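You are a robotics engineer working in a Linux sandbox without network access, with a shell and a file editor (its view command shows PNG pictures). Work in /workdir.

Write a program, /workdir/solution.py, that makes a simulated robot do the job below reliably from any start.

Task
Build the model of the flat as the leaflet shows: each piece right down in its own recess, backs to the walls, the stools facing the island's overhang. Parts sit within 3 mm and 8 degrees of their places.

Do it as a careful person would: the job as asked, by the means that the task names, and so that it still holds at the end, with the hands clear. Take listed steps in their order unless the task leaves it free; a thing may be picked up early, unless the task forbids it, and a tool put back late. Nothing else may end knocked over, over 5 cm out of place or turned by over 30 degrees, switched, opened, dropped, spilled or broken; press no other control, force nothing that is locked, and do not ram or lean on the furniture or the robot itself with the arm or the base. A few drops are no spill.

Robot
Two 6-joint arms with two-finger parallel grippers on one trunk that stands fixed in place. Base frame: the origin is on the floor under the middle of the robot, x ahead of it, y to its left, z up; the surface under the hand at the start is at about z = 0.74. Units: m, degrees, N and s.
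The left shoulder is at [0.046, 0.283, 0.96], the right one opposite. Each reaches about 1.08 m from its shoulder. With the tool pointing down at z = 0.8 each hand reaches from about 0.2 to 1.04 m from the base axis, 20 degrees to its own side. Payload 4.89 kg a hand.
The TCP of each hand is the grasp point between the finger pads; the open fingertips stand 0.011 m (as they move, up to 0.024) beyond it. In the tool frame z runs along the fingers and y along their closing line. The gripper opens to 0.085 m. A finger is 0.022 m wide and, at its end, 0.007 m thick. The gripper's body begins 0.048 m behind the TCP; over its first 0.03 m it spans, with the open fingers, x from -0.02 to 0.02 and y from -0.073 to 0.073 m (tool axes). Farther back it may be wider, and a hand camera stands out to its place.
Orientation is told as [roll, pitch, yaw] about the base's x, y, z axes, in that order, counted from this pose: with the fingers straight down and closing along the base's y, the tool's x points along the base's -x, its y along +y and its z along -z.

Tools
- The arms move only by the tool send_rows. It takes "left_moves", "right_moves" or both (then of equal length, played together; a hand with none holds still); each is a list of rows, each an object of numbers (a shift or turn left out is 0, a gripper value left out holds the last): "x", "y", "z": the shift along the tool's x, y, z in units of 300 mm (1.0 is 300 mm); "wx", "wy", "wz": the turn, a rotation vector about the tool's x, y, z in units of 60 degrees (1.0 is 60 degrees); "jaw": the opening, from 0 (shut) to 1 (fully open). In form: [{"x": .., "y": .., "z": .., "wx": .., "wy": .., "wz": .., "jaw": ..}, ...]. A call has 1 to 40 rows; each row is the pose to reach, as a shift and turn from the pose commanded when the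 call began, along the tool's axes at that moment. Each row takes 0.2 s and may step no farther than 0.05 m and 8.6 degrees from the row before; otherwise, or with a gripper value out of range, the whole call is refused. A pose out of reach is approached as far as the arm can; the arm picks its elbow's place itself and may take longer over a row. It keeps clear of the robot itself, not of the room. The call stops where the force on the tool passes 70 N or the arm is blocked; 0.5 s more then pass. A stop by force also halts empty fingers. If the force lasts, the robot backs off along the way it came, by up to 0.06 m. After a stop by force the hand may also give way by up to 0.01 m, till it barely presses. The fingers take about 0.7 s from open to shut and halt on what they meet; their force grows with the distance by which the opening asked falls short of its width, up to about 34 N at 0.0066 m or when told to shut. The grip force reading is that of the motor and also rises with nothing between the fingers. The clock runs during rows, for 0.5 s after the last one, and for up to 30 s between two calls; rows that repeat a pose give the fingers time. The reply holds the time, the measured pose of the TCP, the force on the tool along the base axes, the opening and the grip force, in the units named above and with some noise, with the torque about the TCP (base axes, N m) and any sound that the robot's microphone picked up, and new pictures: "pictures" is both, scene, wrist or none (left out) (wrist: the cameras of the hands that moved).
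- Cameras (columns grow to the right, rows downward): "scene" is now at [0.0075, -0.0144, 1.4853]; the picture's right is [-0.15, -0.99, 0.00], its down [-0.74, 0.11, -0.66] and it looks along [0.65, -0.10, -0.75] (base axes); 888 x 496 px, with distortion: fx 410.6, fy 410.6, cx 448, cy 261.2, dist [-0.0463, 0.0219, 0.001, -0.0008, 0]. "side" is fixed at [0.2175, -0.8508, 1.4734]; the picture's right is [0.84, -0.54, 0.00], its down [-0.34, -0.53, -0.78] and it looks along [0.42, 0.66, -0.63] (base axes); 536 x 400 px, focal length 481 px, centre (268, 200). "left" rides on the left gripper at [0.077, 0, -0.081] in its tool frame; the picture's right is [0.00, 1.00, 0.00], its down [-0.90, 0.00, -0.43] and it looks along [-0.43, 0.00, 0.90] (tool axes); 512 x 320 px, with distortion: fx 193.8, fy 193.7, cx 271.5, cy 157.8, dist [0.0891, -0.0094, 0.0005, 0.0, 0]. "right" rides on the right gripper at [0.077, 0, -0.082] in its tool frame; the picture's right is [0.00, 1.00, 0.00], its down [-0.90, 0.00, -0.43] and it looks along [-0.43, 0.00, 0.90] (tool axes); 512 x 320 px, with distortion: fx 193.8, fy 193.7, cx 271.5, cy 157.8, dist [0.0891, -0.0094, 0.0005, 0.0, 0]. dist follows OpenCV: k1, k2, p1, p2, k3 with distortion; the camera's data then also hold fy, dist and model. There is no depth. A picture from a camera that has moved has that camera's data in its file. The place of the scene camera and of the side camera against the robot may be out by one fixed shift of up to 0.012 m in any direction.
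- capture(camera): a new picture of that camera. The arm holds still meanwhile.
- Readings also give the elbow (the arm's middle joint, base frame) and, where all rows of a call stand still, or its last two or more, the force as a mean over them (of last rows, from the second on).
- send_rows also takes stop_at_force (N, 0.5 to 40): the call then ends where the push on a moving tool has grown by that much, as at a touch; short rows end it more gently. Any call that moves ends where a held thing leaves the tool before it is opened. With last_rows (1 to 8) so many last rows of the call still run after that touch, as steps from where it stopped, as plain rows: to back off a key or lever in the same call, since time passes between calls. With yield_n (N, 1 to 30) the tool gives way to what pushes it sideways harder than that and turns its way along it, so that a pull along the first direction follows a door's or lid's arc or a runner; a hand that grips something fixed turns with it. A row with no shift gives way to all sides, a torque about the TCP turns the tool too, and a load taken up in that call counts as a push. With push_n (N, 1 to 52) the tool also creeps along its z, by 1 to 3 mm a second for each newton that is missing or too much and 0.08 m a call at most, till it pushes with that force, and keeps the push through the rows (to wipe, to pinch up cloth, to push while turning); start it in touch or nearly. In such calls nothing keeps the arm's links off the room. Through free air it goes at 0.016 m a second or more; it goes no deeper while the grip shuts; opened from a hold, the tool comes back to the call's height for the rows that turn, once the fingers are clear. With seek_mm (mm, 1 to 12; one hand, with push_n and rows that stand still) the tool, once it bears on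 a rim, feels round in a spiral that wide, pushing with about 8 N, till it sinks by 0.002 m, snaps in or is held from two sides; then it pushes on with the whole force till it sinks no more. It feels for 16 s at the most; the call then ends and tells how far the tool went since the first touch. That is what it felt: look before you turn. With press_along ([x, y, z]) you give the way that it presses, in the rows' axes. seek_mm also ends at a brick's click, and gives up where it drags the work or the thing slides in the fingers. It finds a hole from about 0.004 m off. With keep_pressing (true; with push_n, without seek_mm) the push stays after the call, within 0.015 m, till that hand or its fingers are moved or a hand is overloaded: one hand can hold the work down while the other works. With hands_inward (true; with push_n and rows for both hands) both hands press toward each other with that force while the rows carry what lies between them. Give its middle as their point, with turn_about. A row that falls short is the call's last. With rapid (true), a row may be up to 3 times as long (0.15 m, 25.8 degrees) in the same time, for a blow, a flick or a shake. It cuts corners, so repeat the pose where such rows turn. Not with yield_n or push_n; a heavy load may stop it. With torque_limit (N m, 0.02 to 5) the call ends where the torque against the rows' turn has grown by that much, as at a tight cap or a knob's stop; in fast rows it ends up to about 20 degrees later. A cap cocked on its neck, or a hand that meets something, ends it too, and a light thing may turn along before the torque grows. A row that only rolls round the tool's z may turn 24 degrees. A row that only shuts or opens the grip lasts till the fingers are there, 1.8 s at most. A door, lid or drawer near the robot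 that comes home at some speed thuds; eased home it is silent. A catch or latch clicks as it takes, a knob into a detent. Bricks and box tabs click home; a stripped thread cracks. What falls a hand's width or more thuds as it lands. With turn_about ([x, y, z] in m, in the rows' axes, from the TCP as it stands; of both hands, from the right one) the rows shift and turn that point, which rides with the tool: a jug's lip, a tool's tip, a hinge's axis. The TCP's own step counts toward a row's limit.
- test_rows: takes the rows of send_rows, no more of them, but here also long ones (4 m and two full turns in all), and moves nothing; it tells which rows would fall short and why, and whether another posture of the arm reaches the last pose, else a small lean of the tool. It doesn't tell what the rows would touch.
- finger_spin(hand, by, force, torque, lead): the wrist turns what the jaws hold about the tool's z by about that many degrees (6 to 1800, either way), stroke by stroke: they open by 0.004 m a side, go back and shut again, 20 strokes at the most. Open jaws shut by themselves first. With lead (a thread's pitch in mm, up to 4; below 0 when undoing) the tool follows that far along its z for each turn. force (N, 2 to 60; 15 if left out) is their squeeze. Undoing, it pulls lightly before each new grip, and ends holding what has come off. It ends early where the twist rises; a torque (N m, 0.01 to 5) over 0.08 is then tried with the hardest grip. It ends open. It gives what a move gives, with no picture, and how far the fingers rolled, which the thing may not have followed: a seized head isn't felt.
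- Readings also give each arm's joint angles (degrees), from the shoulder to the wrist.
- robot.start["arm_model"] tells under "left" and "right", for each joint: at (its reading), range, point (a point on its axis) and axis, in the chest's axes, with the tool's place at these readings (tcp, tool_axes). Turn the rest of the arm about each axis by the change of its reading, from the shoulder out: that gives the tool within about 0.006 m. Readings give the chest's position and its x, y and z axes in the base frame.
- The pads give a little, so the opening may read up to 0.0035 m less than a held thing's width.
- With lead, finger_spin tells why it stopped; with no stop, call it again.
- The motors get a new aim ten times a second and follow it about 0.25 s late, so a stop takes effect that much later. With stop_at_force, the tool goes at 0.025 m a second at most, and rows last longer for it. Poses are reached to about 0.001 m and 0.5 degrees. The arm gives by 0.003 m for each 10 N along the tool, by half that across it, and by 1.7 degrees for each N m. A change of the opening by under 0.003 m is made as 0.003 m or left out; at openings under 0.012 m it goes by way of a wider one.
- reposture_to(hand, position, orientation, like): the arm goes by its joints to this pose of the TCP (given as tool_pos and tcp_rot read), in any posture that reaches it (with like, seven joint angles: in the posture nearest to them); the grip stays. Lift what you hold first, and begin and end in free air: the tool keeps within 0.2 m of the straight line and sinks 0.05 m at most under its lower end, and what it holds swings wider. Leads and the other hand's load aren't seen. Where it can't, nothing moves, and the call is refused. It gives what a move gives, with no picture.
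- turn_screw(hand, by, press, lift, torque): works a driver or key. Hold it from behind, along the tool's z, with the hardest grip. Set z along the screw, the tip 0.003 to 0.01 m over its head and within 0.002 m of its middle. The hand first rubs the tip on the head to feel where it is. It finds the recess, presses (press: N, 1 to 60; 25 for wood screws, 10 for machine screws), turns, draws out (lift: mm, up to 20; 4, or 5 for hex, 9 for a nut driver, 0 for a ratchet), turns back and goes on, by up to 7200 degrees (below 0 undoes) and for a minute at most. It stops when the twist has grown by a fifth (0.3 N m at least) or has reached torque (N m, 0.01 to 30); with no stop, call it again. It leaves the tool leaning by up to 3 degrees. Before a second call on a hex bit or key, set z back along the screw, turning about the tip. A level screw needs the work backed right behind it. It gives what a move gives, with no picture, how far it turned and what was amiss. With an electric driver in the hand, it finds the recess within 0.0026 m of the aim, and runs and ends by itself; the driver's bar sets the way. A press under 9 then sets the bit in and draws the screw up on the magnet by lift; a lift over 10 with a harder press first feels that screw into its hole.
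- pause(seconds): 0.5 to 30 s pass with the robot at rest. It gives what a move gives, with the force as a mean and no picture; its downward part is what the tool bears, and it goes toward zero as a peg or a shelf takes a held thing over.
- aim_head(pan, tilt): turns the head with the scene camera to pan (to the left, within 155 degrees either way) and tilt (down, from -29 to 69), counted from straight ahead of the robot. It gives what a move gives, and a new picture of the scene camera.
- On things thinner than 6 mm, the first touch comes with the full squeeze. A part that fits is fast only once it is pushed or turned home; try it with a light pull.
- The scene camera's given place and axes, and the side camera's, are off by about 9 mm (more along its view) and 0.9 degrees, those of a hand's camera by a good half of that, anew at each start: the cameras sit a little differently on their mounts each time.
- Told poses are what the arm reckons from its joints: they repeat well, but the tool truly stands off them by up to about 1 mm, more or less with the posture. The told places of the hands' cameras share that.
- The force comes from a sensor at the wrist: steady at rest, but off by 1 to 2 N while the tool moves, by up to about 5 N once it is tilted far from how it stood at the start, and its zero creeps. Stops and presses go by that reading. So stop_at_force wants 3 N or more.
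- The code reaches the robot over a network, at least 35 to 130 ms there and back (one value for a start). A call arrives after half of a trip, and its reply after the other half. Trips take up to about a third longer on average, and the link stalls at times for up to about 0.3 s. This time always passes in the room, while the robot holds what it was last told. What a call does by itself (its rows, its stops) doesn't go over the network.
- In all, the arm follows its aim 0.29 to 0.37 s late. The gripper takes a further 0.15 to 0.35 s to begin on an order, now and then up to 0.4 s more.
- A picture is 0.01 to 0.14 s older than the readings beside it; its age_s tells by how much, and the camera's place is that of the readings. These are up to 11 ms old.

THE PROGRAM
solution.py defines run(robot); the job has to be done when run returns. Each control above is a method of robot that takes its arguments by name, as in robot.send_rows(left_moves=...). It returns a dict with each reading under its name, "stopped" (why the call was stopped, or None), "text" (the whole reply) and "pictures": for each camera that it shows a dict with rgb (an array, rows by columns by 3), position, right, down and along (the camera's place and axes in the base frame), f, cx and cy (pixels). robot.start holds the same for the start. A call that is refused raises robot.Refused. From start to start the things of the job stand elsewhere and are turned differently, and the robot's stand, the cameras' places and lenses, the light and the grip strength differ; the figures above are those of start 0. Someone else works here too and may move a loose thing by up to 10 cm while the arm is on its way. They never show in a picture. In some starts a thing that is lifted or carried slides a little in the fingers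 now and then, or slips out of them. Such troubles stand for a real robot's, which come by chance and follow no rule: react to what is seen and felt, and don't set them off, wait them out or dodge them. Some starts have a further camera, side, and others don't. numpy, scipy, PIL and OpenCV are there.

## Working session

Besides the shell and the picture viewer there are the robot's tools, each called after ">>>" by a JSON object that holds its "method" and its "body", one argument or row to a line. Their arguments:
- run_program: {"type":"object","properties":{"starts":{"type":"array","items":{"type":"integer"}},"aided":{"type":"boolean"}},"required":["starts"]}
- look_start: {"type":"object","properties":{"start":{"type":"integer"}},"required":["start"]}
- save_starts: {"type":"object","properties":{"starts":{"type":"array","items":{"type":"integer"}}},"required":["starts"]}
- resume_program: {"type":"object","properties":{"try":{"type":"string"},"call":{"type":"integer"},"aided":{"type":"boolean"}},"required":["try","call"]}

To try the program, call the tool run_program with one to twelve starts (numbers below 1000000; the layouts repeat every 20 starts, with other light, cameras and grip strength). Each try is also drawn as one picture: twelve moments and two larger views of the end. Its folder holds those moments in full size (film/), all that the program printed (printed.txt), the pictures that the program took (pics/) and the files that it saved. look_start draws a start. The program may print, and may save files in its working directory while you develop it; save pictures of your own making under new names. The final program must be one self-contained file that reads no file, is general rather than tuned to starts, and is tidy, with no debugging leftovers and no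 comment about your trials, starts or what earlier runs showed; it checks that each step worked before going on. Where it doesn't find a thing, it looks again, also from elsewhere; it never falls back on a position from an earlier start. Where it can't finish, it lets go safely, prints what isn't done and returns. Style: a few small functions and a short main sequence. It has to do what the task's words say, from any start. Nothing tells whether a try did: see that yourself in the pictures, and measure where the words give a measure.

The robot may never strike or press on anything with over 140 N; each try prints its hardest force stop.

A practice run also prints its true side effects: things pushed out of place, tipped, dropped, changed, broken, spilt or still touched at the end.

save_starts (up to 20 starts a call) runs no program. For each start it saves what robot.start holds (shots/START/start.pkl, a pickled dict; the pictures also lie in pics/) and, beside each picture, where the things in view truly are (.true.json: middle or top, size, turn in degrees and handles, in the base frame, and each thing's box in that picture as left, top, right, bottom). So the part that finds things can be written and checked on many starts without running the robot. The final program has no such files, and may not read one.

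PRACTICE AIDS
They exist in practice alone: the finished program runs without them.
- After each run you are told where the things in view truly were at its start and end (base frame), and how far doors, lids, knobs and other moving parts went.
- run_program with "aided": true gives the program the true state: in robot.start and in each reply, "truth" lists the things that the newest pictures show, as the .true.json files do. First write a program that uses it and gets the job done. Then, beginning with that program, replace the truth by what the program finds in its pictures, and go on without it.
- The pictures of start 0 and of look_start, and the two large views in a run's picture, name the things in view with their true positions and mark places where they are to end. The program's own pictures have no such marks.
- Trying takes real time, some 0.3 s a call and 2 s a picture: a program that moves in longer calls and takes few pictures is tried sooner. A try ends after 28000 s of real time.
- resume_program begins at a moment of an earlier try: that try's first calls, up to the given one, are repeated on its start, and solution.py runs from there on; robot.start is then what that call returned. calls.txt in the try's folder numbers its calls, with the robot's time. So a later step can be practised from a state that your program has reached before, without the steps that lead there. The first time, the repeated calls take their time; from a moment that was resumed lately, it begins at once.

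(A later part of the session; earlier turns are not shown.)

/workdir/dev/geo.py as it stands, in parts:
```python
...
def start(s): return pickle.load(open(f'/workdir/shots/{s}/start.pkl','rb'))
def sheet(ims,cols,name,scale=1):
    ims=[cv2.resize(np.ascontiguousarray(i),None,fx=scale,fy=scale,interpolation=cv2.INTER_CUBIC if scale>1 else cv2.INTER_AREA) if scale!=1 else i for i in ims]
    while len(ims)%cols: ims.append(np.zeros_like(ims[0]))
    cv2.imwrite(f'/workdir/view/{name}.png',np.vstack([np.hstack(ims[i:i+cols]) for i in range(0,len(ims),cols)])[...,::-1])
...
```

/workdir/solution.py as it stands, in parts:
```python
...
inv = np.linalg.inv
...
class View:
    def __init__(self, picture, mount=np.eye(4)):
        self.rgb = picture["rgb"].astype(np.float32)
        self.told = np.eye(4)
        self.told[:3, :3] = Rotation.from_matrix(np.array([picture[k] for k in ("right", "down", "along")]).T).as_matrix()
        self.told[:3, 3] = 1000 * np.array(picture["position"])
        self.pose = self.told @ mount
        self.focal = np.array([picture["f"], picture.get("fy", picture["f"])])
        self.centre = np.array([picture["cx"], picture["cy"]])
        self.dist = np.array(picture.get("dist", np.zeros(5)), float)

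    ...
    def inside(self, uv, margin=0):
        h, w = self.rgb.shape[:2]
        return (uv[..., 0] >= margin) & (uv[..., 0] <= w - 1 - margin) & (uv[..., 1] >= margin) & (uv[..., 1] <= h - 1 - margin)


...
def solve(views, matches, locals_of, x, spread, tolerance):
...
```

View /workdir/view/a.png

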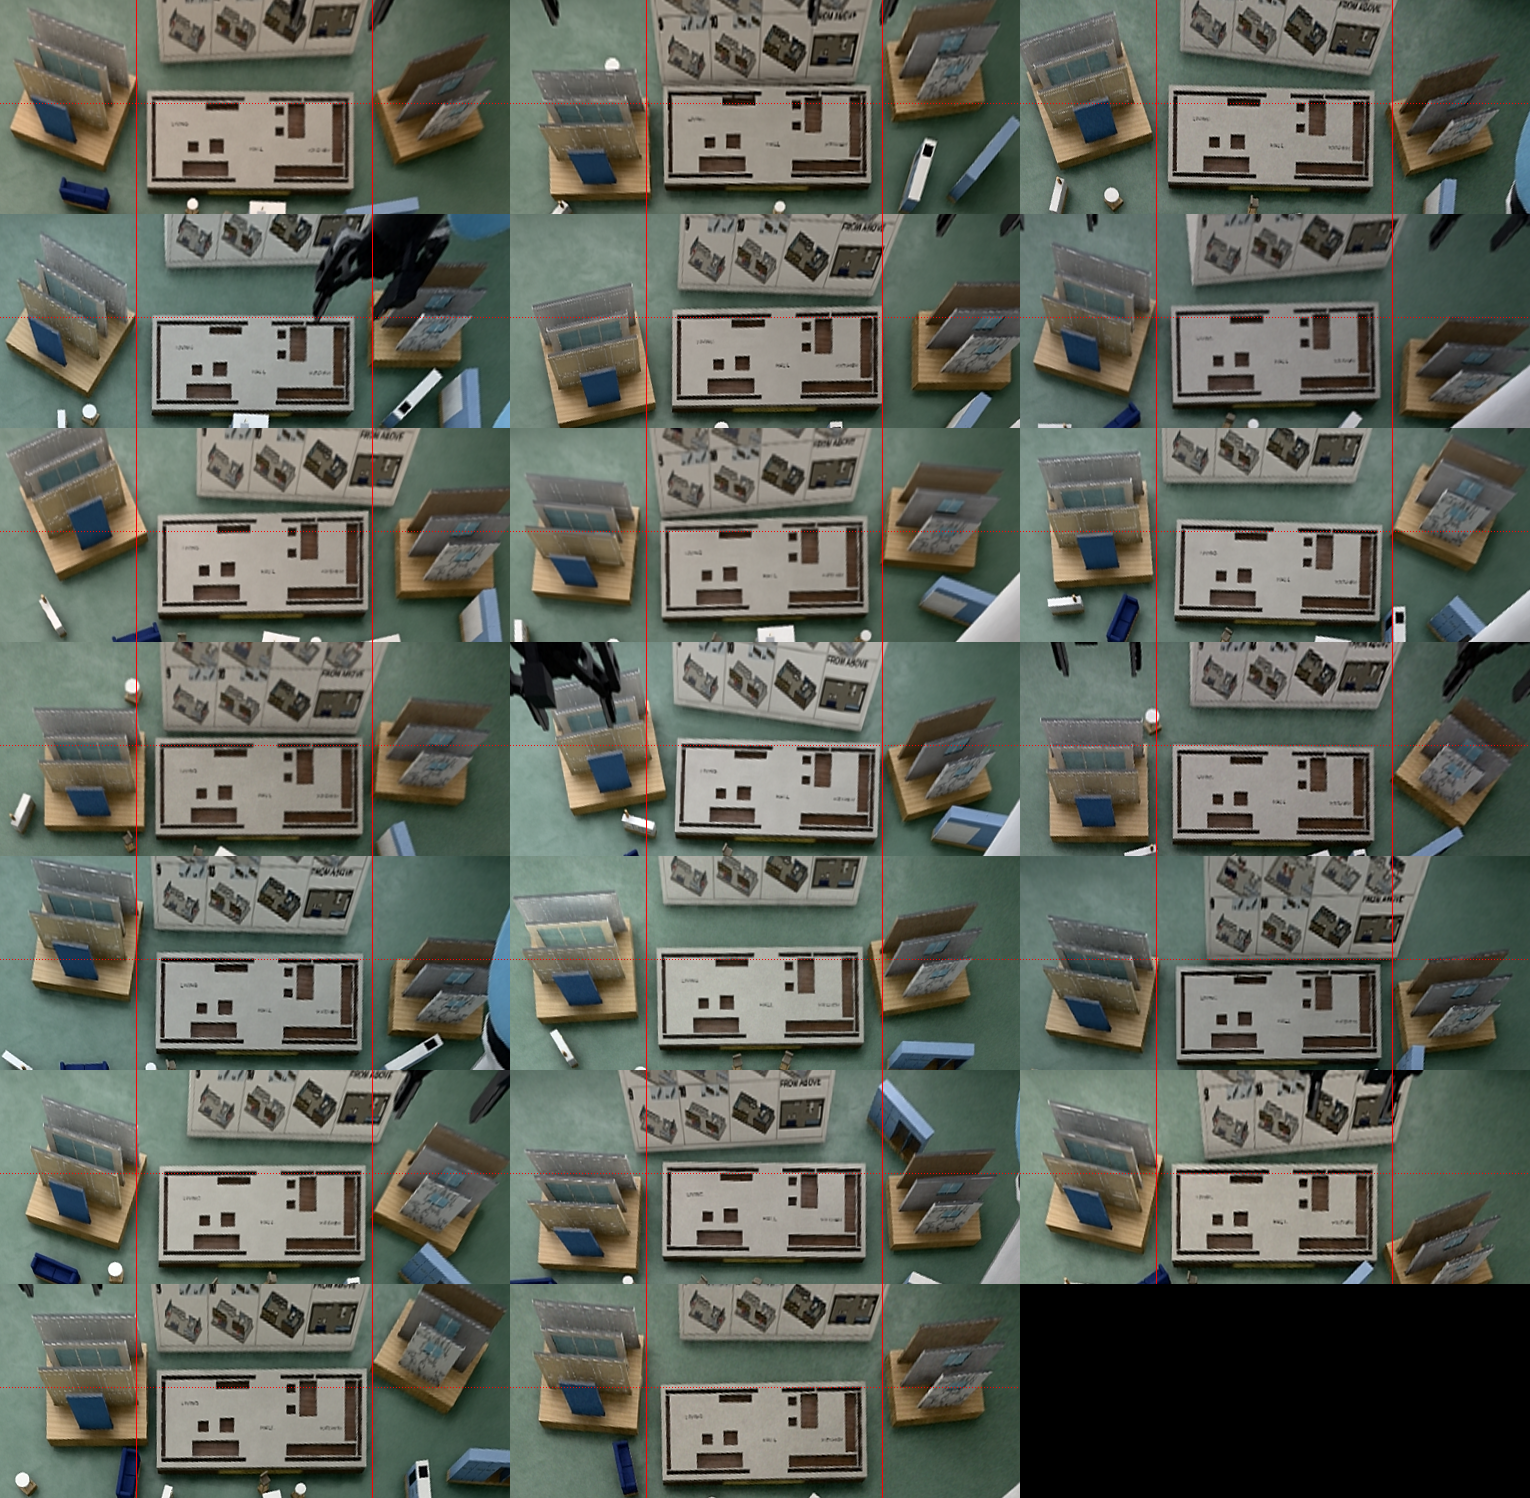

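```bash
mkdir -p /workdir/src; cd /workdir/src; cat > a_geometry.py <<'EOF'
"""Builds the model flat. Lengths are in mm, angles in degrees, poses are 4x4 matrices in the robot's base frame."""
from dataclasses import dataclass
from itertools import product

import cv2
import numpy as np
from numpy.linalg import inv, norm
from scipy.spatial.transform import Rotation


class Trouble(Exception):
    """A step did not work out."""


# ---------------------------------------------------------------- geometry

def frame(x=0.0, y=0.0, z=0.0, roll=0.0, pitch=0.0, yaw=0.0):
    pose = np.eye(4)
    pose[:3, :3] = Rotation.from_euler("xyz", [roll, pitch, yaw], degrees=True).as_matrix()
    pose[:3, 3] = x, y, z
    return pose


def coords(pose):
    return np.r_[pose[:3, 3], Rotation.from_matrix(pose[:3, :3]).as_euler("xyz", degrees=True)]


def carry(pose, points):
    return points @ pose[:3, :3].T + pose[:3, 3]


def unit(v):
    return v / np.maximum(norm(v, axis=-1, keepdims=True), 1e-9)


def wrap(angle):
    return (angle + 180) % 360 - 180


def grid(*axes):
    return np.stack(np.meshgrid(*axes, indexing="ij"), -1).reshape(-1, len(axes))


def spaced(length, step):
    n = max(1, round(length / step))
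    return (np.arange(n) + 0.5) / n


def box(colour, x0, x1, y0, y1, z0, z1, radius=0.0):
    return colour, np.array([[x0, y0], [x1, y0], [x1, y1], [x0, y1]], float), z0, z1, radius


def disc(colour, radius, z0, z1):
    a = np.arange(24) * np.pi / 12
    return colour, radius * np.c_[np.cos(a), np.sin(a)], z0, z1, 0.0


class Shape:
    """A body made of upright convex prisms, with sample points along its edges."""

    def __init__(self, parts, step=2.0):
        self.parts = parts
        planes, self.first, edges = [], [], []
        up = np.array([0.0, 0, 1])
        for colour, outline, z0, z1, radius in parts:
            ring = np.c_[outline, np.zeros(len(outline))]
            out = np.cross(unit(np.roll(ring, -1, 0) - ring), up)
            self.first.append(len(planes))
            planes += [np.r_[n, n @ p] for n, p in zip(out, ring)] + [np.r_[up, z1], np.r_[-up, -z0]]
            for a, b, n, before in zip(ring, np.roll(ring, -1, 0), out, np.roll(out, 1, 0)):
                lines = [(a + z1 * up, b + z1 * up, n, up), (a + z0 * up, b + z0 * up, n, -up), (a + z0 * up, a + z1 * up, n, before)]
                trim = radius + 0.75 if len(ring) == 4 else 0
                for p, q, n1, n2 in lines[:1 if z1 - z0 < 0.5 else 3 if len(ring) == 4 else 2]:
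                    length, along = norm(q - p) - 2 * trim, unit(q - p)
                    if length > 0.5:
                        t = trim + length * spaced(length, step if length > 10 else step / 2)[:, None]
                        edges.append(np.c_[p + t * along - radius * (n1 + n2), np.tile(np.r_[along, n1, n2, radius, length / len(t)], (len(t), 1))])
        self.planes, self.edges = np.array(planes), np.vstack(edges)
        self.shrink = np.repeat([0.15 + 0.3 * p[4] for p in parts], np.diff(self.first + [len(planes)]))
        self.bounds = np.array([[np.r_[p[1].min(0), p[2]], np.r_[p[1].max(0), p[3]]] for p in parts])
        self.low, self.high = self.bounds[:, 0].min(0), self.bounds[:, 1].max(0)

    def hides(self, points, eye, grow=0.0):
        """Tells for each point whether the body blocks its line of sight to the eye."""
        offset = self.planes[:, 3] - self.shrink + grow
        a = points @ self.planes[:, :3].T - offset
        b = self.planes[:, :3] @ eye - offset
        t = a / np.where(a == b, 1e-9, a - b)
        enter = np.maximum.reduceat(np.where(a > 0, np.where(b > 0, 2.0, t), 0.0), self.first, axis=1)
        leave = np.minimum.reduceat(np.where((a <= 0) & (b > 0), t, 1.0), self.first, axis=1)
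        return (enter < leave).any(1)

    def outline(self, eye):
        """The edge samples that show from the eye: their points, and the stretch of edge that each stands for."""
        at, along, n1, n2, radius, length = np.split(self.edges, [3, 6, 9, 12, 13], axis=1)
        look = unit(eye - at)
        facing = ((n1 * look).sum(1) > 0).astype(int) + ((n2 * look).sum(1) > 0)
        side = unit(np.cross(along, look))
        at = at + radius * side * np.sign((side * (n1 + n2)).sum(1, keepdims=True))
        seen = np.where(radius[:, 0] > 0, facing == 1, facing > 0) & ~self.hides(at, eye)
        return at[seen], (along * length)[seen]


def cloud(bounds, step):
    """Points that fill the given boxes."""
    return np.vstack([grid(*(np.linspace(a, b, 2 + int((b - a) / step)) for a, b in zip(low, high))) for low, high in bounds])


def clearance(points, bodies):
    """The least distance from the points to the bounding boxes of (shape, pose) bodies; negative inside."""
    least = 99.0
    for shape, pose in bodies:
        local = carry(inv(pose), points)
        least = min(least, np.maximum(shape.low - local, local - shape.high).max(1).min())
    return least


EOF
cat > b_kit.py <<'EOF'
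# ---------------------------------------------------------------- the kit and its leaflet

def plinth(length, width):
    return box("wood", -length / 2, length / 2, -width / 2, width / 2, 0, 8)


def legs(half, top):
    return [box("wood", x - 1, x + 1, y - 1, y + 1, 8, top, 0.99) for x in (-half, half) for y in (-half, half)]


def wall(colour, length):
    return [box(colour, -length / 2, length / 2, -4, 4, 0, 80), box("grey", 1 - length / 2, length / 2 - 1, -3, 3, 79.8, 80.1)]


# A piece's origin is under its middle, x runs along it and its front faces -y.
SHAPES = {kind: Shape(parts) for kind, parts in {
    "fridge unit": [plinth(146, 24), box("blue", -73, 0, -12, 12, 8, 64), box("blue", 0, 73, -12, 12, 52, 64), box("white", 0, 73, 9.5, 12, 8, 52),
                    box("blue", 33.6, 37, -12, 10, 8, 52), box("blue", 70, 73, -12, 10, 8, 52)],
    "hob unit": [plinth(126, 24), box("blue", -63, 63, -12, 12, 8, 40.3), box("white", -63, 63, -12, 12, 40.3, 43),
                 box("black", -52, -28, -9, 9, 42.9, 43.3), box("black", -51, -29, -12.3, -11, 16, 38)],
    "island": [plinth(74, 36), box("blue", -36, 36, -18, 8, 8, 40.3), box("white", -37, 37, -18, 18, 40.3, 43),
               box("steel", -21.7, -3.9, -15.3, -2.2, 42.9, 43.3), box("wood", -13, -11, 0, 2, 43, 57, 0.99)],
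    "stool": [plinth(18, 18), box("taupe", -8.8, 8.8, -8.8, 8.8, 28, 35, 2), box("taupe", -8.8, 8.8, 5, 9, 34, 44, 1.5), *legs(6, 28)],
    "sofa": [plinth(98, 32), box("navy", -49, 49, -16, 16, 8, 21, 1.5), box("navy", -49, 49, 7, 16, 21, 36, 3), box("navy", -49, -41, -16, 7, 21, 35, 3),
             box("navy", 41, 49, -16, 7, 21, 35, 3), box("navy", -40, 40, -14.5, 7, 21, 25.5, 2)],
    "tv unit": [plinth(70, 16), box("white", -35, 35, -8, 8, 8, 27), box("wood", -28, -22, 0, 6, 27, 43, 2.9)],
    "small table": [plinth(22, 22), disc("white", 11, 26, 29), *legs(6, 26)],
    "large table": [plinth(30, 30), disc("white", 15, 22, 25), *legs(8.7, 22)],
    "panelled wall": wall("white", 198), "marble wall": wall("white", 96), "blue wall": wall("blue", 70), "window wall": wall("white", 158),
    "balcony wall": wall("white", 158), "brown wall": wall("tan", 160), "cream wall": wall("cream", 178),
}.items()}
SIZE = {kind: shape.bounds[0, 1, :2] * 2 for kind, shape in SHAPES.items()}

# The leaflet's steps in order: each piece with the middle of its recess on the base and its turn there.
STEPS = [("fridge unit", 126, -66, 180), ("hob unit", 187, 15, -90), ("island", 98, 41, 90), ("stool", 62, 62, 90), ("stool", 62, 18, 90),
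         ("sofa", -96, -62, 180), ("tv unit", -60, 70, 0), ("small table", -122, -16, 0), ("large table", -72, -14, 0),
         ("panelled wall", -111, 86, 0), ("marble wall", 162, 86, 0), ("blue wall", 75, 86, 0), ("window wall", 206, 0, -90),
         ("balcony wall", -206, 0, 90), ("brown wall", 130, -86, 180), ("cream wall", -121, -86, 180)]

# Ways to take a piece from above: the turn of the hand against the piece and the height of the fingertips over its foot.
GRIPS = {"fridge unit": [(0, 40)], "hob unit": [(0, 20)], "island": [(0, 20), (90, 24)], "stool": [(90, 20)], "sofa": [(0, 12)],
         "tv unit": [(0, 12), (90, 12)], "small table": [(0, 13)], "large table": [(0, 12)], "brown wall": [(0, 68)]}
TABLE_Z = 740.0


def is_wall(kind):
    return kind.endswith("wall")


def recess_depth(kind):
    return 10.0 if is_wall(kind) else 8.0


def like_turns(kind):
    """The turns about the upright after which a piece is the same again."""
    return (0, 180) if is_wall(kind) else (0, 90, 180, 270) if kind.endswith("table") else (0,)


def recess(kind, x, y, yaw):
    a, b = (SIZE[kind][::-1] if yaw % 180 else SIZE[kind]) / 2 + 0.4
    return box("floor", x - a, x + a, y - b, y + b, -0.1, 0)


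BASE = Shape([box("pale", -220, 220, -102, 102, -0.3, 0)] + [recess(*step) for step in STEPS], 4.0)
SLAB = Shape([box("pale", -220, 220, -102, 102, -22, 0)], 50.0)


def tip_depth(width):
    """How far the fingertips stand beyond the grasp point."""
    return np.sqrt(57.15 ** 2 - (width / 2 - 5.3) ** 2) - 32.4


def hand_parts(width):
    """The fingers and palm in the hand's frame: z points to the wrist, y along the closing line, the camera is at -x."""
    gap, tip = width / 2, -tip_depth(width)
    parts = [box("black", -20, 20, -45, 45, 52, 80)]
    for y0, y1, x, z0, z1 in ((gap, gap + 7, 11, 0, 38), (gap + 6, gap + 13, 7, 2, 36), (gap + 2, gap + 20, 19, 37, 62), (gap / 2 + 6, gap / 2 + 52, 19, 60, 95)):
        parts += [box("black", -x, x, y0, y1, tip + z0, tip + z1), box("black", -x, x, -y1, -y0, tip + z0, tip + z1)]
    return parts


def hand_cloud(width):
    fingers = [(np.r_[p[1].min(0), p[2]], np.r_[p[1].max(0), p[3]]) for p in hand_parts(width)]
    camera_and_wrist = [((-112, -45, 64), (-40, 45, 130)), ((-45, -45, 64), (55, 45, 260))]
    return np.vstack([cloud(fingers, 11), cloud(camera_and_wrist, 24)])


EOF
cat > c_vision.py <<'EOF'
# ---------------------------------------------------------------- measuring in pictures

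class View:
    """A picture with its camera. The mount corrects the camera's told place; covers are bodies that ride with it."""

    def __init__(self, picture, mount=np.eye(4), covers=()):
        self.rgb = picture["rgb"].astype(np.float32)
        self.told = np.eye(4)
        self.told[:3, :3] = Rotation.from_matrix(np.array([picture[k] for k in ("right", "down", "along")]).T).as_matrix()
        self.told[:3, 3] = 1000 * np.array(picture["position"])
        self.pose, self.covers = self.told @ mount, list(covers)
        self.focal = np.array([picture["f"], picture.get("fy", picture["f"])])
        self.centre = np.array([picture["cx"], picture["cy"]])
        self.dist = np.array(picture.get("dist", np.zeros(5)), float)

    def pixels(self, points):
        """Projects points given in the camera's frame."""
        k1, k2, p1, p2, k3 = self.dist
        depth = np.maximum(points[..., 2], 1e-3)
        x, y = points[..., 0] / depth, points[..., 1] / depth
        r = np.minimum(x * x + y * y, 4.0)
        g = 1 + r * (k1 + r * (k2 + r * k3))
        bent = np.stack([x * g + 2 * p1 * x * y + p2 * (r + 2 * x * x), y * g + p1 * (r + 2 * y * y) + 2 * p2 * x * y], -1)
        return bent * self.focal + self.centre

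    def shows(self, points, others=()):
        """Tells which points lie in the picture and behind none of the other bodies."""
        uv = self.pixels(carry(inv(self.pose), points))
        seen = ((uv >= 3) & (uv <= np.array(self.rgb.shape[1::-1]) - 4)).all(1)
        for shape, pose in [*self.covers, *others]:
            if seen.any():
                seen[seen] = ~shape.hides(carry(inv(pose), points[seen]), (inv(pose) @ self.pose)[:3, 3], 1.0)
        return seen

    def edges(self, shape, pose, others=()):
        """The shape's edge samples that show: their points, pixels, and stretches in pixels."""
        local = inv(self.pose) @ pose
        at, along = shape.outline(inv(local)[:3, 3])
        seen = self.shows(carry(pose, at), others)
        uv = self.pixels(carry(local, at[seen]))
        return at[seen], uv, self.pixels(carry(local, (at + along)[seen])) - uv


def sample(image, uv, method=cv2.INTER_LINEAR):
    uv = uv.astype(np.float32)
    return cv2.remap(image, uv[..., 0], uv[..., 1], method, borderMode=cv2.BORDER_REPLICATE)


def match_edges(view, shape, pose, reach, others=()):
    """Finds for each edge sample the picture's edge within reach: points, pixels found, normals and weights."""
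    at, uv, run = view.edges(shape, pose, others)
    if not len(at):
        return at, uv, run, np.zeros(0), np.zeros(0)
    tangent = unit(run)
    normal = tangent[:, ::-1] * [-1, 1]
    steps = np.arange(-reach - 1, reach + 1.01, 0.25)
    profile = sum(sample(view.rgb, (uv + shift * tangent)[:, None] + steps[:, None] * normal[:, None], cv2.INTER_CUBIC) for shift in (-0.8, 0, 0.8)) / 3
    slope = norm(profile[:, 6:] - profile[:, :-6], axis=2)
    before, here, after, steps = slope[:, :-2], slope[:, 1:-1], slope[:, 2:], steps[4:-4]
    merit = np.where((here >= before) & (here > after), here * np.exp(-0.5 * (steps / reach) ** 2), 0)
    pick = np.arange(len(at)), merit.argmax(1)
    a, b, c = before[pick], here[pick], after[pick]
    offset = steps[pick[1]] + 0.125 * (a - c) / np.minimum(a - 2 * b + c, -1e-6)
    length = np.minimum(norm(run, axis=1) / 2, 1)
    return at, uv + np.clip(offset, -reach, reach)[:, None] * normal, normal, length * (merit[pick] > 0) * np.clip((b - 8) / 30, 0, 1), length


def settle(views, matches, placings, x, spread, tolerance):
    """Robust Gauss-Newton steps on x, where placings(x) gives the body's pose in each camera. Returns x and the share of edges that agree."""
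    def misses(x):
        return np.concatenate([((view.pixels(carry(local, m[0])) - m[1]) * m[2]).sum(1) for view, m, local in zip(views, matches, placings(x))])
    weight, length = (np.concatenate([m[i] for m in matches]) for i in (3, 4))
    for _ in range(3):
        miss = misses(x)
        slope = np.array([(misses(x + d) - miss) / 0.01 for d in 0.01 * np.eye(len(x))]).T
        w = weight / (1 + (miss / tolerance) ** 2)
        x = x - np.linalg.solve(slope.T @ (w[:, None] * slope) + np.diag(1 / np.square(spread)), slope.T @ (w * miss) + x / np.square(spread))
    return x, length[(np.abs(misses(x)) < 0.7) & (weight > 0)].sum() / (length.sum() + 3)


def fit(views, shape, pose, spread, reaches=(3, 2, 1.25, 1.25), others=()):
    """Draws a pose onto the pictures' edges. Spread tells how loose each of its six coordinates is."""
    x = np.zeros(6)
    for reach in reaches:
        matches = [match_edges(view, shape, pose @ frame(*x), reach, others) for view in views]
        x, agree = settle(views, matches, lambda x: [inv(view.pose) @ pose @ frame(*x) for view in views], x, spread, reach / 3)
    return pose @ frame(*x), agree


def fit_mount(views, base):
    """Finds the error of a hand camera's mount together with the base's pose."""
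    x, spread = np.zeros(12), [8, 8, 8, 1, 1, 1, 20, 20, 1, 0.01, 0.01, 3]
    for reach in (9, 7, 5, 3, 2, 1.25, 1.25):
        for view in views:
            view.pose = view.told @ frame(*x[:6])
        matches = [match_edges(view, BASE, base @ frame(*x[6:]), reach) for view in views]
        x, agree = settle(views, matches, lambda x: [inv(view.told @ frame(*x[:6])) @ base @ frame(*x[6:]) for view in views], x, spread, reach / 3)
    return frame(*x[:6]), base @ frame(*x[6:]), agree


def fit_held(view, shape, hand, held):
    """Measures a piece between the fingers, where it may have slid and swung about the closing line."""
    middle = frame(z=-12)
    pose = fit([view], shape, hand @ held, [0.4, 0.4, 0.3, 0.2, 0.2, 0.3], (4, 2.5, 1.5))[0]
    at, uv, run = view.edges(shape, pose)
    crosswise = np.abs(unit(run)[:, 0]) > 0.25
    if crosswise.sum() < 3:
        return held, 0.0
    at, run = carry(inv(hand @ middle) @ pose, at[crosswise]), run[crosswise]
    shade = cv2.GaussianBlur(np.log(view.rgb + 20), (0, 0), 0.7)
    slopes = [cv2.Sobel(shade, -1, *order, scale=1 / 8) for order in ((1, 0), (0, 1))]
    shifts, tangent, best = grid(np.arange(-8, 8.1, 0.5), [0], np.arange(-16, 3.1, 0.5)), unit(run), []
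    for pitch in np.arange(-14, 14.1, 0.5):
        uv = view.pixels(carry(inv(view.pose) @ hand @ middle, carry(frame(pitch=pitch), at) + shifts[:, None]))
        du, dv = (sample(slope, uv) for slope in slopes)
        edge = np.maximum(norm(dv * tangent[:, :1] - du * tangent[:, 1:], axis=2) - norm(du * tangent[:, :1] + dv * tangent[:, 1:], axis=2), 0)
        score = edge / (edge + 0.06) @ norm(run, axis=1) / norm(run, axis=1).sum() - 0.006 * (norm(shifts, axis=1) + abs(pitch))
        best.append((score.max(), *shifts[score.argmax()], 0, pitch))
    pose, agree = fit([view], shape, hand @ middle @ frame(*max(best)[1:]) @ inv(hand @ middle) @ pose, [0.7, 0.7, 0.4, 0.3, 0.3, 0.3], (1.5, 1.25))
    return inv(hand) @ pose, agree


EOF
cat > d_arm.py <<'EOF'
# ---------------------------------------------------------------- the arms

FLIP = np.array([-1.0, 1, -1])
LENS = frame(-77, 0, 81, 0, -25.5, 0)
HIGH = 885.0


class Arm:
    """One arm. Its pose is that of the hand's frame, which is the base frame's own when the fingers point down."""

    def __init__(self, robot, side):
        self.robot, self.side, self.sign = robot, side, 1 if side == "left" else -1
        self.mount = None
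        self.read(robot.start)

    def read(self, reply):
        self.pose = frame(*1000 * np.array(reply[self.side + "_tool_pos"]), *reply[self.side + "_tcp_rot"])
        self.width = 1000 * reply[self.side + "_gripper_width"]

    def send(self, poses, width=None, **options):
        rows = []
        for pose in poses:
            step = inv(self.pose) @ pose
            values = np.r_[FLIP * step[:3, 3] / 300, FLIP * Rotation.from_matrix(step[:3, :3]).as_rotvec(degrees=True) / 60]
            rows.append(dict(zip(("x", "y", "z", "wx", "wy", "wz"), values.tolist())))
            if width is not None:
                rows[-1]["jaw"] = float(np.clip(width / 85, 0, 1))
        reply = self.robot.send_rows(**{self.side + "_moves": rows}, **options)
        self.read(reply)
        return reply["stopped"]

    def radius(self, pose):
        return np.hypot(pose[0, 3] - 60, pose[1, 3] - 420 * self.sign)

    def pan(self, pose):
        """The hand's heading at this place with the last joint in the middle of its range."""
        bearing = np.arctan2(pose[1, 3] - 420 * self.sign, pose[0, 3] - 60)
        return np.degrees(bearing + self.sign * np.arcsin(min(1, 134 / self.radius(pose))))

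    def twist(self, pose):
        return wrap(coords(pose)[5] - self.pan(pose))

    def reaches(self, pose):
        return 230 < self.radius(pose) < 960 and abs(self.twist(pose)) < 168

    def path(self, start, end, stride=45):
        """Poses along the straight line, turning the way that keeps the last joint in range."""
        a, b = coords(start), coords(end)
        a[5], b[5] = (self.pan(pose) + self.twist(pose) for pose in (start, end))
        n = int(np.ceil(max(norm((b - a)[:3]) / stride, norm((b - a)[3:]) / 8, 0.5)))
        return [frame(*(a + (b - a) * (i + 1) / n)) for i in range(n)]

    def move(self, target, width=None, stride=45, hold=1, **options):
        poses = self.path(self.pose, target, stride) + [target] * hold
        for part in np.array_split(poses, -(-len(poses) // 21)):
            stopped = self.send(part, width, **options)
            if stopped:
                raise Trouble(f"the {self.side} arm was stopped: {stopped}")
        miss = coords(inv(target) @ self.pose)
        if norm(miss[:3]) > 6 or norm(miss[3:]) > 4:
            raise Trouble(f"the {self.side} arm fell short")

    def rise(self, height=HIGH):
        if self.pose[2, 3] < height - 3:
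            self.move(frame(z=height - self.pose[2, 3]) @ self.pose, hold=0)

    def grip(self, width):
        self.send([self.pose], width)

    def look(self):
        picture = self.robot.capture(camera=self.side)["pictures"][self.side]
        return View(picture, np.eye(4) if self.mount is None else self.mount, [(Shape(hand_parts(self.width), 50), self.pose)])


def aimed_at(point, yaw, pitch, distance):
    """The hand pose whose camera looks at the point."""
    return frame(*point, 0, pitch, yaw) @ frame(*-(LENS @ frame(z=-distance))[:3, 3])


def at_height(pose, z):
    return frame(z=z - pose[2, 3]) @ pose


EOF
cat > e_job.py <<'EOF'
# ---------------------------------------------------------------- the job

@dataclass(eq=False)
class Piece:
    kind: str
    recess: np.ndarray
    pose: np.ndarray = None
    placed: bool = False


class Job:
    def __init__(self, robot):
        self.robot = robot
        self.arms = [Arm(robot, "right"), Arm(robot, "left")]
        self.pieces = [Piece(kind, frame(x, y, 0, 0, 0, yaw)) for kind, x, y, yaw in STEPS]
        self.base, self.fixtures = None, []

    def seat(self, piece):
        return self.base @ piece.recess @ frame(z=-recess_depth(piece.kind))

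    def bodies(self, but=None):
        """All that is known to stand on the table, as (shape, pose)."""
        pieces = [(SHAPES[p.kind], self.seat(p) if p.placed else p.pose) for p in self.pieces if p is not but and p.pose is not None]
        return pieces + self.fixtures

    def calibrate(self, arm):
        views = []
        for yaw, pitch, distance in ((0, 0, 300), (-80 * arm.sign, 15, 270), (0, -15, 260), (80 * arm.sign, 10, 270)):
            arm.move(aimed_at(self.base[:3, 3] + [-15, 0, 0], yaw, pitch, distance), 85, hold=2)
            views.append(arm.look())
        mount, base, agree = fit_mount(views, self.base)
        note("mount", coords(mount), coords(base), agree)
        arm.mount, self.base = mount, base

    def use(self, arm):
        """Puts the other arm aside and has this one ready."""
        for other in self.arms:
            park = frame(330, 560 * other.sign, 1060)
            if other is not arm and norm((other.pose - park)[:3, 3]) > 20:
                other.rise(960)
                other.move(park, hold=0)
        if arm.mount is None:
            self.calibrate(arm)

    def choose_grip(self, piece):
        """The arm, the piece's pose, its pose in the hand and the opening that leave most room at the pick and at the recess."""
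        kind, options = piece.kind, []
        length = SIZE[kind][0]
        around, placed = self.bodies(piece) + [(SLAB, self.base)], [(SHAPES[p.kind], self.seat(p)) for p in self.pieces if p.placed]
        shifts = [max(0, length / 2 - 76)] if is_wall(kind) else [0, -length / 5, length / 5] if length > 60 else [0]
        for (turn, tip), flip, like, shift, play in product(GRIPS.get(kind, [(0, 60)]), (0, 180), like_turns(kind), shifts, (14, 7)):
            if turn and shift:
                continue
            width, pose = SIZE[kind][0 if turn else 1], piece.pose @ frame(yaw=like)
            opening = min(85, width + play)
            hand = frame(z=tip, yaw=turn + flip) @ frame(-shift, 0, tip_depth(width))
            points = hand_cloud(opening)
            room = min(clearance(carry(pose @ hand, points), around) + play / 4, clearance(carry(self.seat(piece) @ hand, hand_cloud(width + 6)), placed) + 4, 8)
            for arm in self.arms:
                ends = pose @ hand, self.seat(piece) @ hand
                if all(map(arm.reaches, ends)):
                    strain = sum(max(0, arm.radius(end) - 820) / 100 + (arm.twist(end) / 170) ** 2 for end in ends) + 0.5 * (arm.pose[2, 3] > 1050)
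                    options.append((2 * room + play / 7 - strain - abs(shift) / 8 - (turn > 0), arm, pose, inv(hand), opening, room))
        if not options:
            raise Trouble("no arm reaches both the piece and its recess")
        return max(options, key=lambda option: option[0])[1:]

    def track(self, piece, view):
        lean = 1.5 if is_wall(piece.kind) else 0.05
        pose, agree = fit([view], SHAPES[piece.kind], piece.pose, [5, 5, 0.2, lean, 0.05, 5], (4, 3, 2, 1.25, 1.25), self.bodies(piece) + [(SLAB, self.base)])
        note("track", piece.kind, coords(pose), agree)
        piece.pose = pose

    def pick(self, piece):
        for _ in range(4):
            arm, piece.pose, held, opening, room = self.choose_grip(piece)
            note("grip", piece.kind, arm.side, coords(held), opening, room)
            self.use(arm)
            before = piece.pose
            arm.move(at_height(before @ inv(held), HIGH + 20 * is_wall(piece.kind)), max(opening, 50), hold=2)
            view = arm.look()
            self.refind(piece)
            self.track(piece, view)
            if norm((piece.pose - before)[:3, 3]) < 6:
                break
        grasp = piece.pose @ inv(held)
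        arm.move(at_height(grasp, piece.pose[2, 3] + SHAPES[piece.kind].high[2] + 32), opening, hold=2)
        self.track(piece, arm.look())
        arm.move(piece.pose @ inv(held), stride=5, stop_at_force=6)
        arm.grip(0)
        note("shut", arm.width)
        held = inv(arm.pose) @ piece.pose
        held[1, 3] = 0
        return arm, held

    def measure(self, arm, piece, held):
        """One picture gives the piece in the hand and the recess below it."""
        view, shape = arm.look(), SHAPES[piece.kind]
        held, agree = fit_held(view, shape, arm.pose, held)
        others = self.bodies(piece) + [(shape, arm.pose @ held)]
        self.base, agree2 = fit([view], BASE, self.base, [4, 4, 0.02, 0.003, 0.003, 1], (6, 4, 3, 2, 1.25), others)
        near, agree3 = fit([view], BASE, self.base, [1, 1, 0.3, 0.1, 0.1, 0.3], (1.25,), others)
        note("held", coords(held), round(agree, 2), "base", coords(self.base)[[0, 1, 5]], round(agree2, 2), coords(inv(self.base @ piece.recess) @ near @ piece.recess), round(agree3, 2))
        return held, near @ piece.recess

    def insert(self, arm, piece, held):
        """Dips one corner into the recess, slides it into the recess's corner, and rights the piece while it sinks."""
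        kind, (length, width), depth = piece.kind, SIZE[piece.kind], recess_depth(piece.kind)
        end = -1 if held[0, 0] > -0.5 else 1
        corner = frame(end * length / 2, width / 2, 0)
        roll, pitch = 11 if is_wall(kind) else 7, np.clip(np.degrees(5.5 / length), 2, 2.5 if is_wall(kind) else 7)
        along, across = (2.0, 1.2) if is_wall(kind) else (2.5, 2.5)
        recess = self.base @ piece.recess

        def hand(inside_x, inside_y, z, rolled=1.0, pitched=1.0):
            return recess @ corner @ frame(-end * inside_x, -inside_y, z, -roll * rolled, end * pitch * pitched) @ inv(held @ corner)

        def state(tag):
            c = coords(inv(recess @ corner) @ arm.pose @ held @ corner)
            note("   ", tag, c * [-end, -1, 1, 1, 1, 1])
            return c[2]

        top = 95 if is_wall(kind) else 75
        arm.move(at_height(hand(0, 0, top), max(arm.pose[2, 3], hand(0, 0, top)[2, 3])), hold=2)
        held, recess = self.measure(arm, piece, held)
        arm.move(hand(along / 2, 0, top), hold=0)
        for attempt in range(3):
            if attempt == 0:
                arm.move(hand(along / 2, 0, 12), stride=5, hold=2, stop_at_force=6)
            held, recess = self.measure(arm, piece, held)
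            arm.send([hand(along, across, z) for z in (9, 7, 5, 4, 3, 2, 1, 0, -1, -2, -3, -4)], stop_at_force=3)
            z = state("touch") - 0.5
            slide = [hand(along - (along + 1.5) * t, across - (across + 1.5) * t, z) for t in (0.25, 0.5, 0.75, 1, 1)]
            sink = [hand(-1.5, -1.5, z + (2.5 - depth - z) * t, 1 - t) for t in (0.2, 0.4, 0.6, 0.8, 1)]
            right = [hand(-1.5, -1.5 + t, 2.5 - depth, 0, 1 - t) for t in (0.25, 0.5, 0.75, 1)]
            if not arm.send(slide + sink + right, stop_at_force=12):
                state("righted")
                arm.send([hand(-0.7, -0.5, 2 - depth - k, 0, 0) for k in range(6)], stop_at_force=7)
            z = state("down")
            if z < 1.5 - depth:
                return
            arm.move(hand(0, 0, 12), stride=6, hold=2)
        raise Trouble("it does not go into its recess")

    def place(self, piece):
        arm, held = self.pick(piece)
        arm.move(frame(z=25) @ arm.pose, stride=12, hold=0)
        arm.rise(860 - held[2, 3])
        self.insert(arm, piece, held)
        arm.grip(arm.width + 8)
        arm.move(frame(z=40) @ arm.pose, stride=15, hold=0)
        arm.move(at_height(arm.pose, HIGH + 20 * is_wall(piece.kind)), 60, hold=2)
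        piece.placed = True
        view = arm.look()
        self.base, agree = fit([view], BASE, self.base, [4, 4, 0.02, 0.003, 0.003, 1], (6, 4, 3, 2, 1.25), self.bodies())
        pose, agree2 = fit([view], SHAPES[piece.kind], self.seat(piece), [0.5, 0.5, 2, 1, 1, 0.5], others=self.bodies(piece) + [(SLAB, self.base)])
        note("after", coords(self.base)[[0, 1, 5]], round(agree, 2), coords(inv(self.seat(piece)) @ pose), round(agree2, 2))


EOF
cat > z_dev.py <<'EOF'
import pickle, time
np.set_printoptions(suppress=True, linewidth=220, precision=2)
LOG, LAST = [], {}
def note(*a): print(f"{LAST.get('time',0):6.1f}", *a)
class Spy:
    def __init__(s, robot): s.r = robot; s.start = robot.start; s.Refused = robot.Refused; LAST.update(robot.start)
    def __getattr__(s, name):
        def call(**k):
            r = getattr(s.r, name)(**k)
            if name == 'capture':
                LAST['truth'] = r.get('truth')
                LOG.append(dict(cam=k['camera'], pic=r['pictures'][k['camera']], truth=r.get('truth'), state={q: v for q, v in LAST.items() if q not in ('pictures', 'truth', 'arm_model', 'text')}))
                print('        pic', len(LOG) - 1)
            elif name != 'test_rows':
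                LAST.update(r)
                side = 'left' if 'left_moves' in k else 'right'
                if r['stopped']: note('      stop', r['stopped'][:90], r[side + '_ft_force'], r[side + '_torque'])
            return r
        return call
def true_kind(name): return name.replace('model ', '')
def true_pose(t): return frame(t['centre'][0] * 1000, t['centre'][1] * 1000, t['foot_top_z'][t['name'] == 'model base'] * 1000, 0, 0, t['yaw'])
def refind(self, piece):
    c = [true_pose(t) for t in LAST['truth'] if true_kind(t['name']) == piece.kind]
    if c:
        p = min(c, key=lambda p: norm((p - piece.pose)[:3, 3]))
        if norm((p - piece.pose)[:3, 3]) > 4: note('MOVED', piece.kind, coords(p)); piece.pose = p
Job.refind = refind
def run(robot):
    job = Job(Spy(robot)); T = list(robot.start['truth'])
    job.base = true_pose([t for t in T if t['name'] == 'model base'][0])
    for p in job.pieces:
        t = [t for t in T if true_kind(t['name']) == p.kind]
        if t: p.pose = true_pose(t[0]); T.remove(t[0])
    P = {p.kind: p for p in job.pieces}
    P['brown wall'].pose = P['window wall'].pose @ frame(y=50)
    job.fixtures = [(Shape([box('wood', -95, 95, -75, 75, -12, 10)], 50), P['window wall'].pose), (Shape([box('wood', -105, 105, -100, 100, -12, 10)], 50), P['cream wall'].pose @ frame(y=25))]
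    try:
        for piece in job.pieces:
            job.place(piece)
    except Exception:
        import traceback; traceback.print_exc(file=__import__('sys').stdout)
    finally:
        pickle.dump(LOG, open('log.pkl', 'wb'))
EOF
cat a_*.py b_*.py c_*.py d_*.py e_*.py z_dev.py > ../solution.py; cd ..; python - <<'EOF'
from solution import *
import time
L=pickle.load(open('runs/011_start0/log.pkl','rb'))
for kind,G,rng in [('hob unit',frame(0,0,-45,0,0,180),range(6,13)),('stool',frame(0,0,-44.5,0,0,-90),range(16,23)),('window wall',frame(0,0,-84.4),range(26,33))]:
  for i in rng:
    t,p,pose,w,m=L[i];v=View(p,m,[(Shape(hand_parts(w),50),pose)]);t0=time.time()
    G,q=fit_held(v,SHAPES[kind],pose,G);print(kind,t,coords(G),round(q,2),round(time.time()-t0,2))
EOF
```

```text
hob unit shut [  -0.25    1.16  -45.05    0.27   -0.01 -179.99] 0.92 0.97
hob unit held [  -0.03    1.27  -45.37    0.31    0.26 -179.96] 0.91 1.07
hob unit above [  -1.21    0.75  -45.19    0.23    0.52 -179.97] 0.93 1.07
hob unit above [  -1.57    0.61  -45.34    0.2     0.45 -180.  ] 0.92 1.06
hob unit above [  -1.48    0.54  -45.42    0.17    0.45 -179.98] 0.93 1.04
hob unit above [ -1.51   0.85 -45.47   0.18   0.47 179.99] 0.93 1.07
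hob unit above [  -1.24    0.97  -45.46    0.19    0.45 -179.98] 0.93 1.05
stool shut [  0.81  -0.08 -45.49   0.55  -0.03 -90.  ] 0.72 0.29
stool held [  0.44  -0.02 -45.06   0.64  -0.08 -90.02] 0.8 0.3
stool above [ -7.3    0.32 -44.5  -10.37  -0.04 -90.01] 0.41 0.29
stool above [-14.43   1.08 -59.37 -10.38  -0.1  -90.  ] 0.5 0.34
stool above [-12.71   1.6  -61.61  -9.38  -0.17 -90.05] 0.36 0.3
stool above [-10.98   1.3  -62.02  -7.32  -0.15 -90.08] 0.44 0.29
stool above [-11.89   2.19 -62.06  -7.8   -0.25 -90.09] 0.46 0.29
window wall shut [ -0.01  -0.16 -88.97   0.04   0.44  -0.08] 0.83 0.71
window wall held [  0.87  -0.17 -85.81   0.01  -0.35  -0.31] 0.67 0.78
window wall above [ -0.91   0.64 -87.1   -0.35   0.66  -0.3 ] 0.84 0.7
window wall above [ -4.     0.53 -91.4   -0.19   2.96  -0.14] 0.88 0.79
window wall above [ -3.11   0.7  -91.88  -0.04   2.59  -0.26] 0.85 0.8
window wall above [ -8.02   0.83 -90.21   0.13   6.25  -0.19] 0.82 0.8
window wall above [ -8.8    1.35 -89.     0.35   6.85  -0.29] 0.84 0.22
```

```bash
cd /workdir; cat > dev/vis.py <<'EOF'
import sys; sys.path.insert(0,'/workdir'); sys.path.insert(0,'/workdir/dev')
from solution import *
import geo
def overlay(v,items,s=3,crop=None,gamma=0.7,flip=True):
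    im=cv2.resize(v.rgb,None,fx=s,fy=s,interpolation=cv2.INTER_CUBIC).clip(0,255)
    im=((im/255)**gamma*255).astype('uint8')
    for shape,pose,others,col in items:
        for p in v.edges(shape,pose,others)[1]:
            q=((p+0.5)*s-0.5).round().astype(int);cv2.circle(im,tuple(q),1 if s>2 else 0,col,-1)
    if flip: im=im[::-1,::-1]
    if crop: im=im[int(crop[0]*s):int(crop[1]*s),int(crop[2]*s):int(crop[3]*s)]
    return np.ascontiguousarray(im)
EOF
cd dev; python - <<'EOF'
from vis import *
L=pickle.load(open('../runs/011_start0/log.pkl','rb'))
ims=[]
for i in (16,17,18,19,20,22):
    t,p,pose,w,m=L[i];v=View(p,m,[(Shape(hand_parts(w),50),pose)])
    ims.append(overlay(v,[(SHAPES['stool'],pose@frame(0,0,-44.5,0,0,-90),(),(255,0,0))],6,(70,170,200,285)))
geo.sheet(ims,3,'a')
EOF
```

```text
(no output)
```

View /workdir/view/a.png

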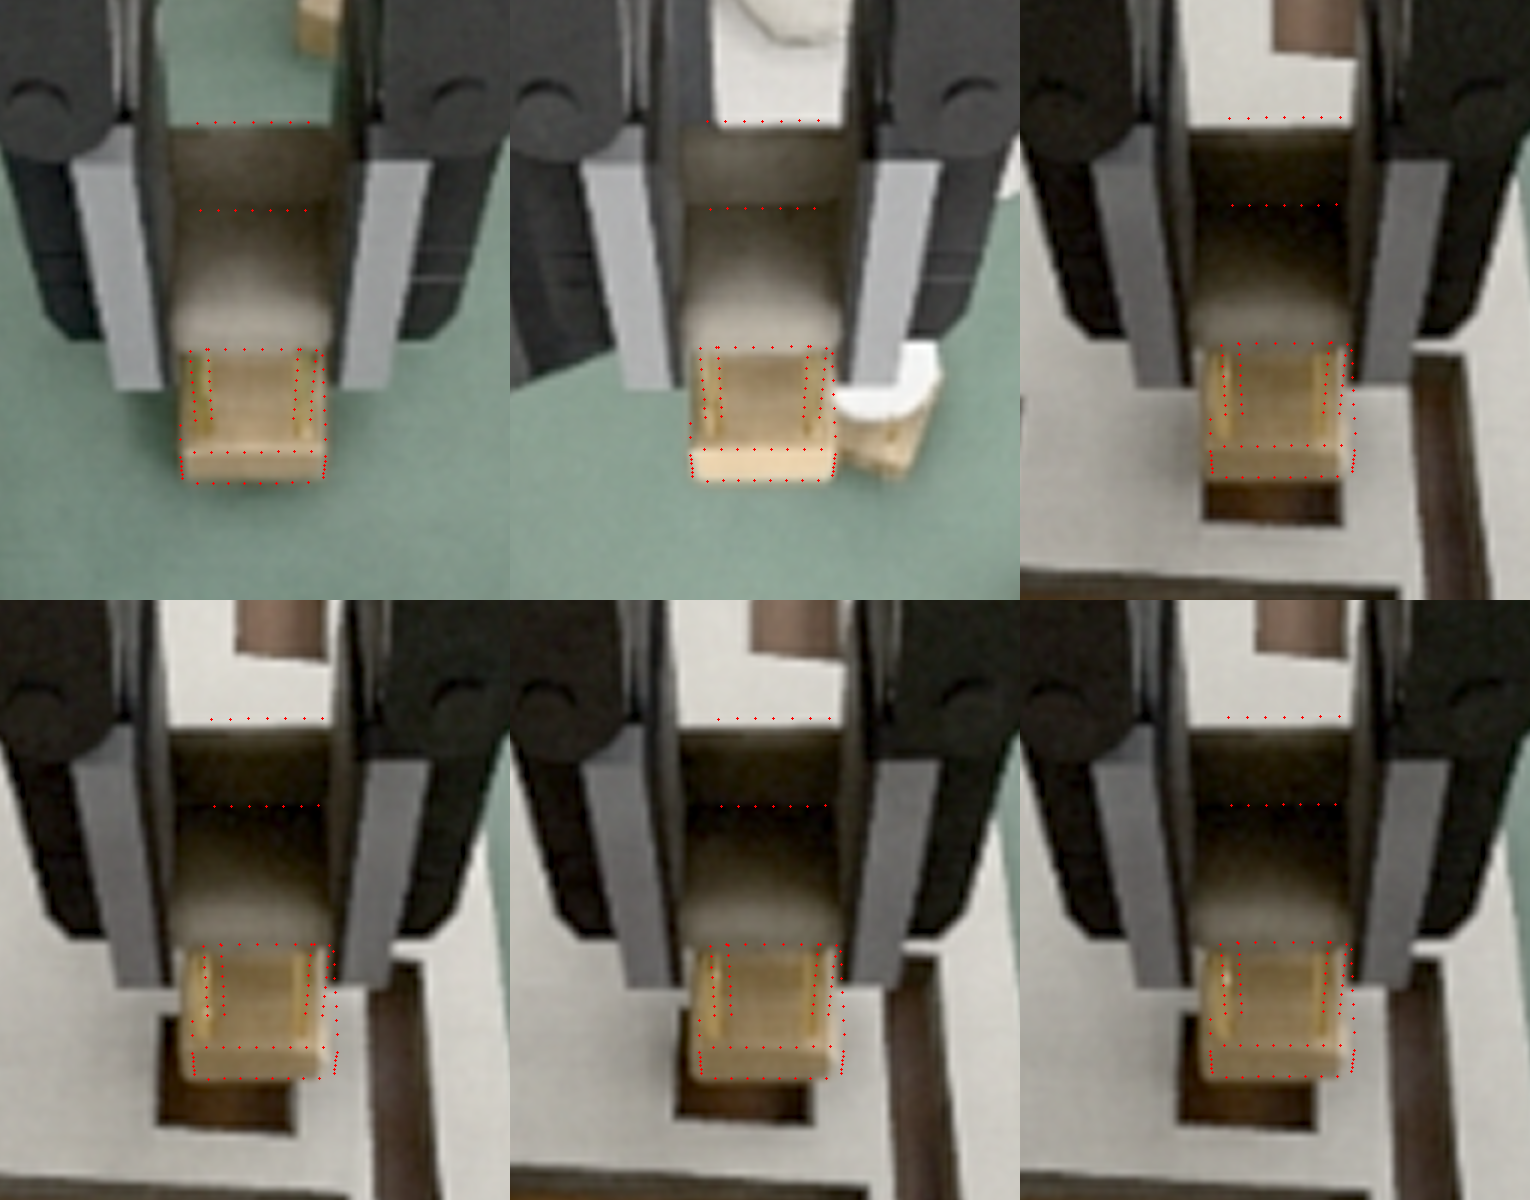

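```bash
cd /workdir/dev; python - <<'EOF'
from vis import *
L=pickle.load(open('../runs/011_start0/log.pkl','rb'))
for t,p,pose,w,m in L:
    v=View(p);print(t,coords(inv(pose)@v.told),coords(pose)[3:],p.get('age_s'))
EOF
```

```text
base [-78.4    0.6   81.5  154.45  -0.02  90.  ] [0. 0. 0.] 0.13
base [-76.59   1.21  81.47 154.47   0.07  89.99] [-0.  15.2 79.8] 0.129
base [-77.81   0.47  81.66 154.49   0.01  90.03] [  0.4 -15.2  -0. ] 0.119
base [-77.73  -1.34  81.05 154.52  -0.09  90.  ] [ -0.1   9.8 -79.8] 0.136
pre [-76.49   1.17  81.7  154.52   0.04  89.94] [ 0.2  0.  77.9] 0.125
open [-76.67   1.25  81.46 154.52   0.09  89.93] [ 0.3  0.1 77.4] 0.108
shut [-76.55   1.04  81.36 154.52   0.09  90.03] [ 0.3  0.1 77.3] 0.124
held [-76.57   1.14  81.26 154.51   0.05  90.04] [ 0.3  0.1 77.3] 0.11
above [-77.76   0.5   81.49 154.45   0.05  90.02] [6.4 2.  2.7] 0.13
above [-77.98   0.34  81.39 154.5   -0.01  89.96] [6.2 2.6 2.9] 0.11
above [-77.95   0.25  81.18 154.45   0.02  89.99] [6.4 2.4 2.7] 0.107
above [-77.99   0.5   81.23 154.47  -0.04  89.97] [6.1 2.  2.5] 0.107
above [-77.7    0.57  81.23 154.47  -0.04  90.03] [6.4 2.5 2.8] 0.127
after [-78.21   0.77  81.23 154.48   0.04  90.01] [-0.4  0.5  2.1] 0.13
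pre [-75.78  -0.17  81.27 154.56  -0.02  89.96] [  0.   -0.2 155.9] 0.117
open [-75.35  -0.08  81.07 154.53   0.04  90.01] [  0.1   0.1 154.9] 0.12
shut [-75.35  -0.08  81.07 154.54   0.04  90.01] [  0.1   0.1 154.9] 0.117
held [-75.89  -0.11  81.37 154.53   0.03  90.01] [  0.1   0.1 154.9] 0.137
above [-76.45   1.21  81.58 154.56   0.05  89.97] [-5.8 -5.8 93.9] 0.129
above [-76.26   1.41  81.33 154.49   0.01  89.95] [-6.  -5.4 93.9] 0.137
above [-76.38   1.08  81.44 154.5    0.06  90.  ] [-6.3 -5.8 93.4] 0.133
above [-76.4    1.08  81.52 154.56   0.03  90.04] [-6.4 -5.7 93.3] 0.12
above [-76.75   1.01  81.52 154.46  -0.01  89.99] [-6.2 -5.3 93. ] 0.124
after [-76.29   1.06  81.28 154.52   0.09  90.  ] [-0.2  0.7 91.4] 0.11
pre [-78.01  -0.82  81.24 154.5    0.01  89.97] [  0.2  -0.1 -66.8] 0.124
open [-77.7   -0.72  81.4  154.5   -0.05  89.95] [  0.    0.  -67.1] 0.12
shut [-77.7   -0.86  81.4  154.49  -0.05  90.02] [  0.    0.  -67.2] 0.134
held [-77.8   -0.68  81.4  154.5   -0.06  89.94] [  0.    0.  -67.1] 0.123
above [-77.92   0.74  81.57 154.5    0.05  90.02] [ 7.7 -2.4  1.7] 0.137
above [-78.26   0.51  81.1  154.45   0.04  90.01] [ 8.1 -2.9  1.1] 0.122
above [-77.89   0.38  81.36 154.52  -0.06  89.96] [ 7.8 -2.7  1.5] 0.115
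above [-78.07   0.4   81.19 154.48   0.03  89.98] [ 7.9 -3.4  1. ] 0.113
above [-77.82   0.57  81.68 154.54  -0.    89.95] [ 7.8 -3.5  1.1] 0.106
after [-78.11   0.45  81.29 154.45  -0.02  89.94] [ 1.8 -3.6  1.1] 0.105
```

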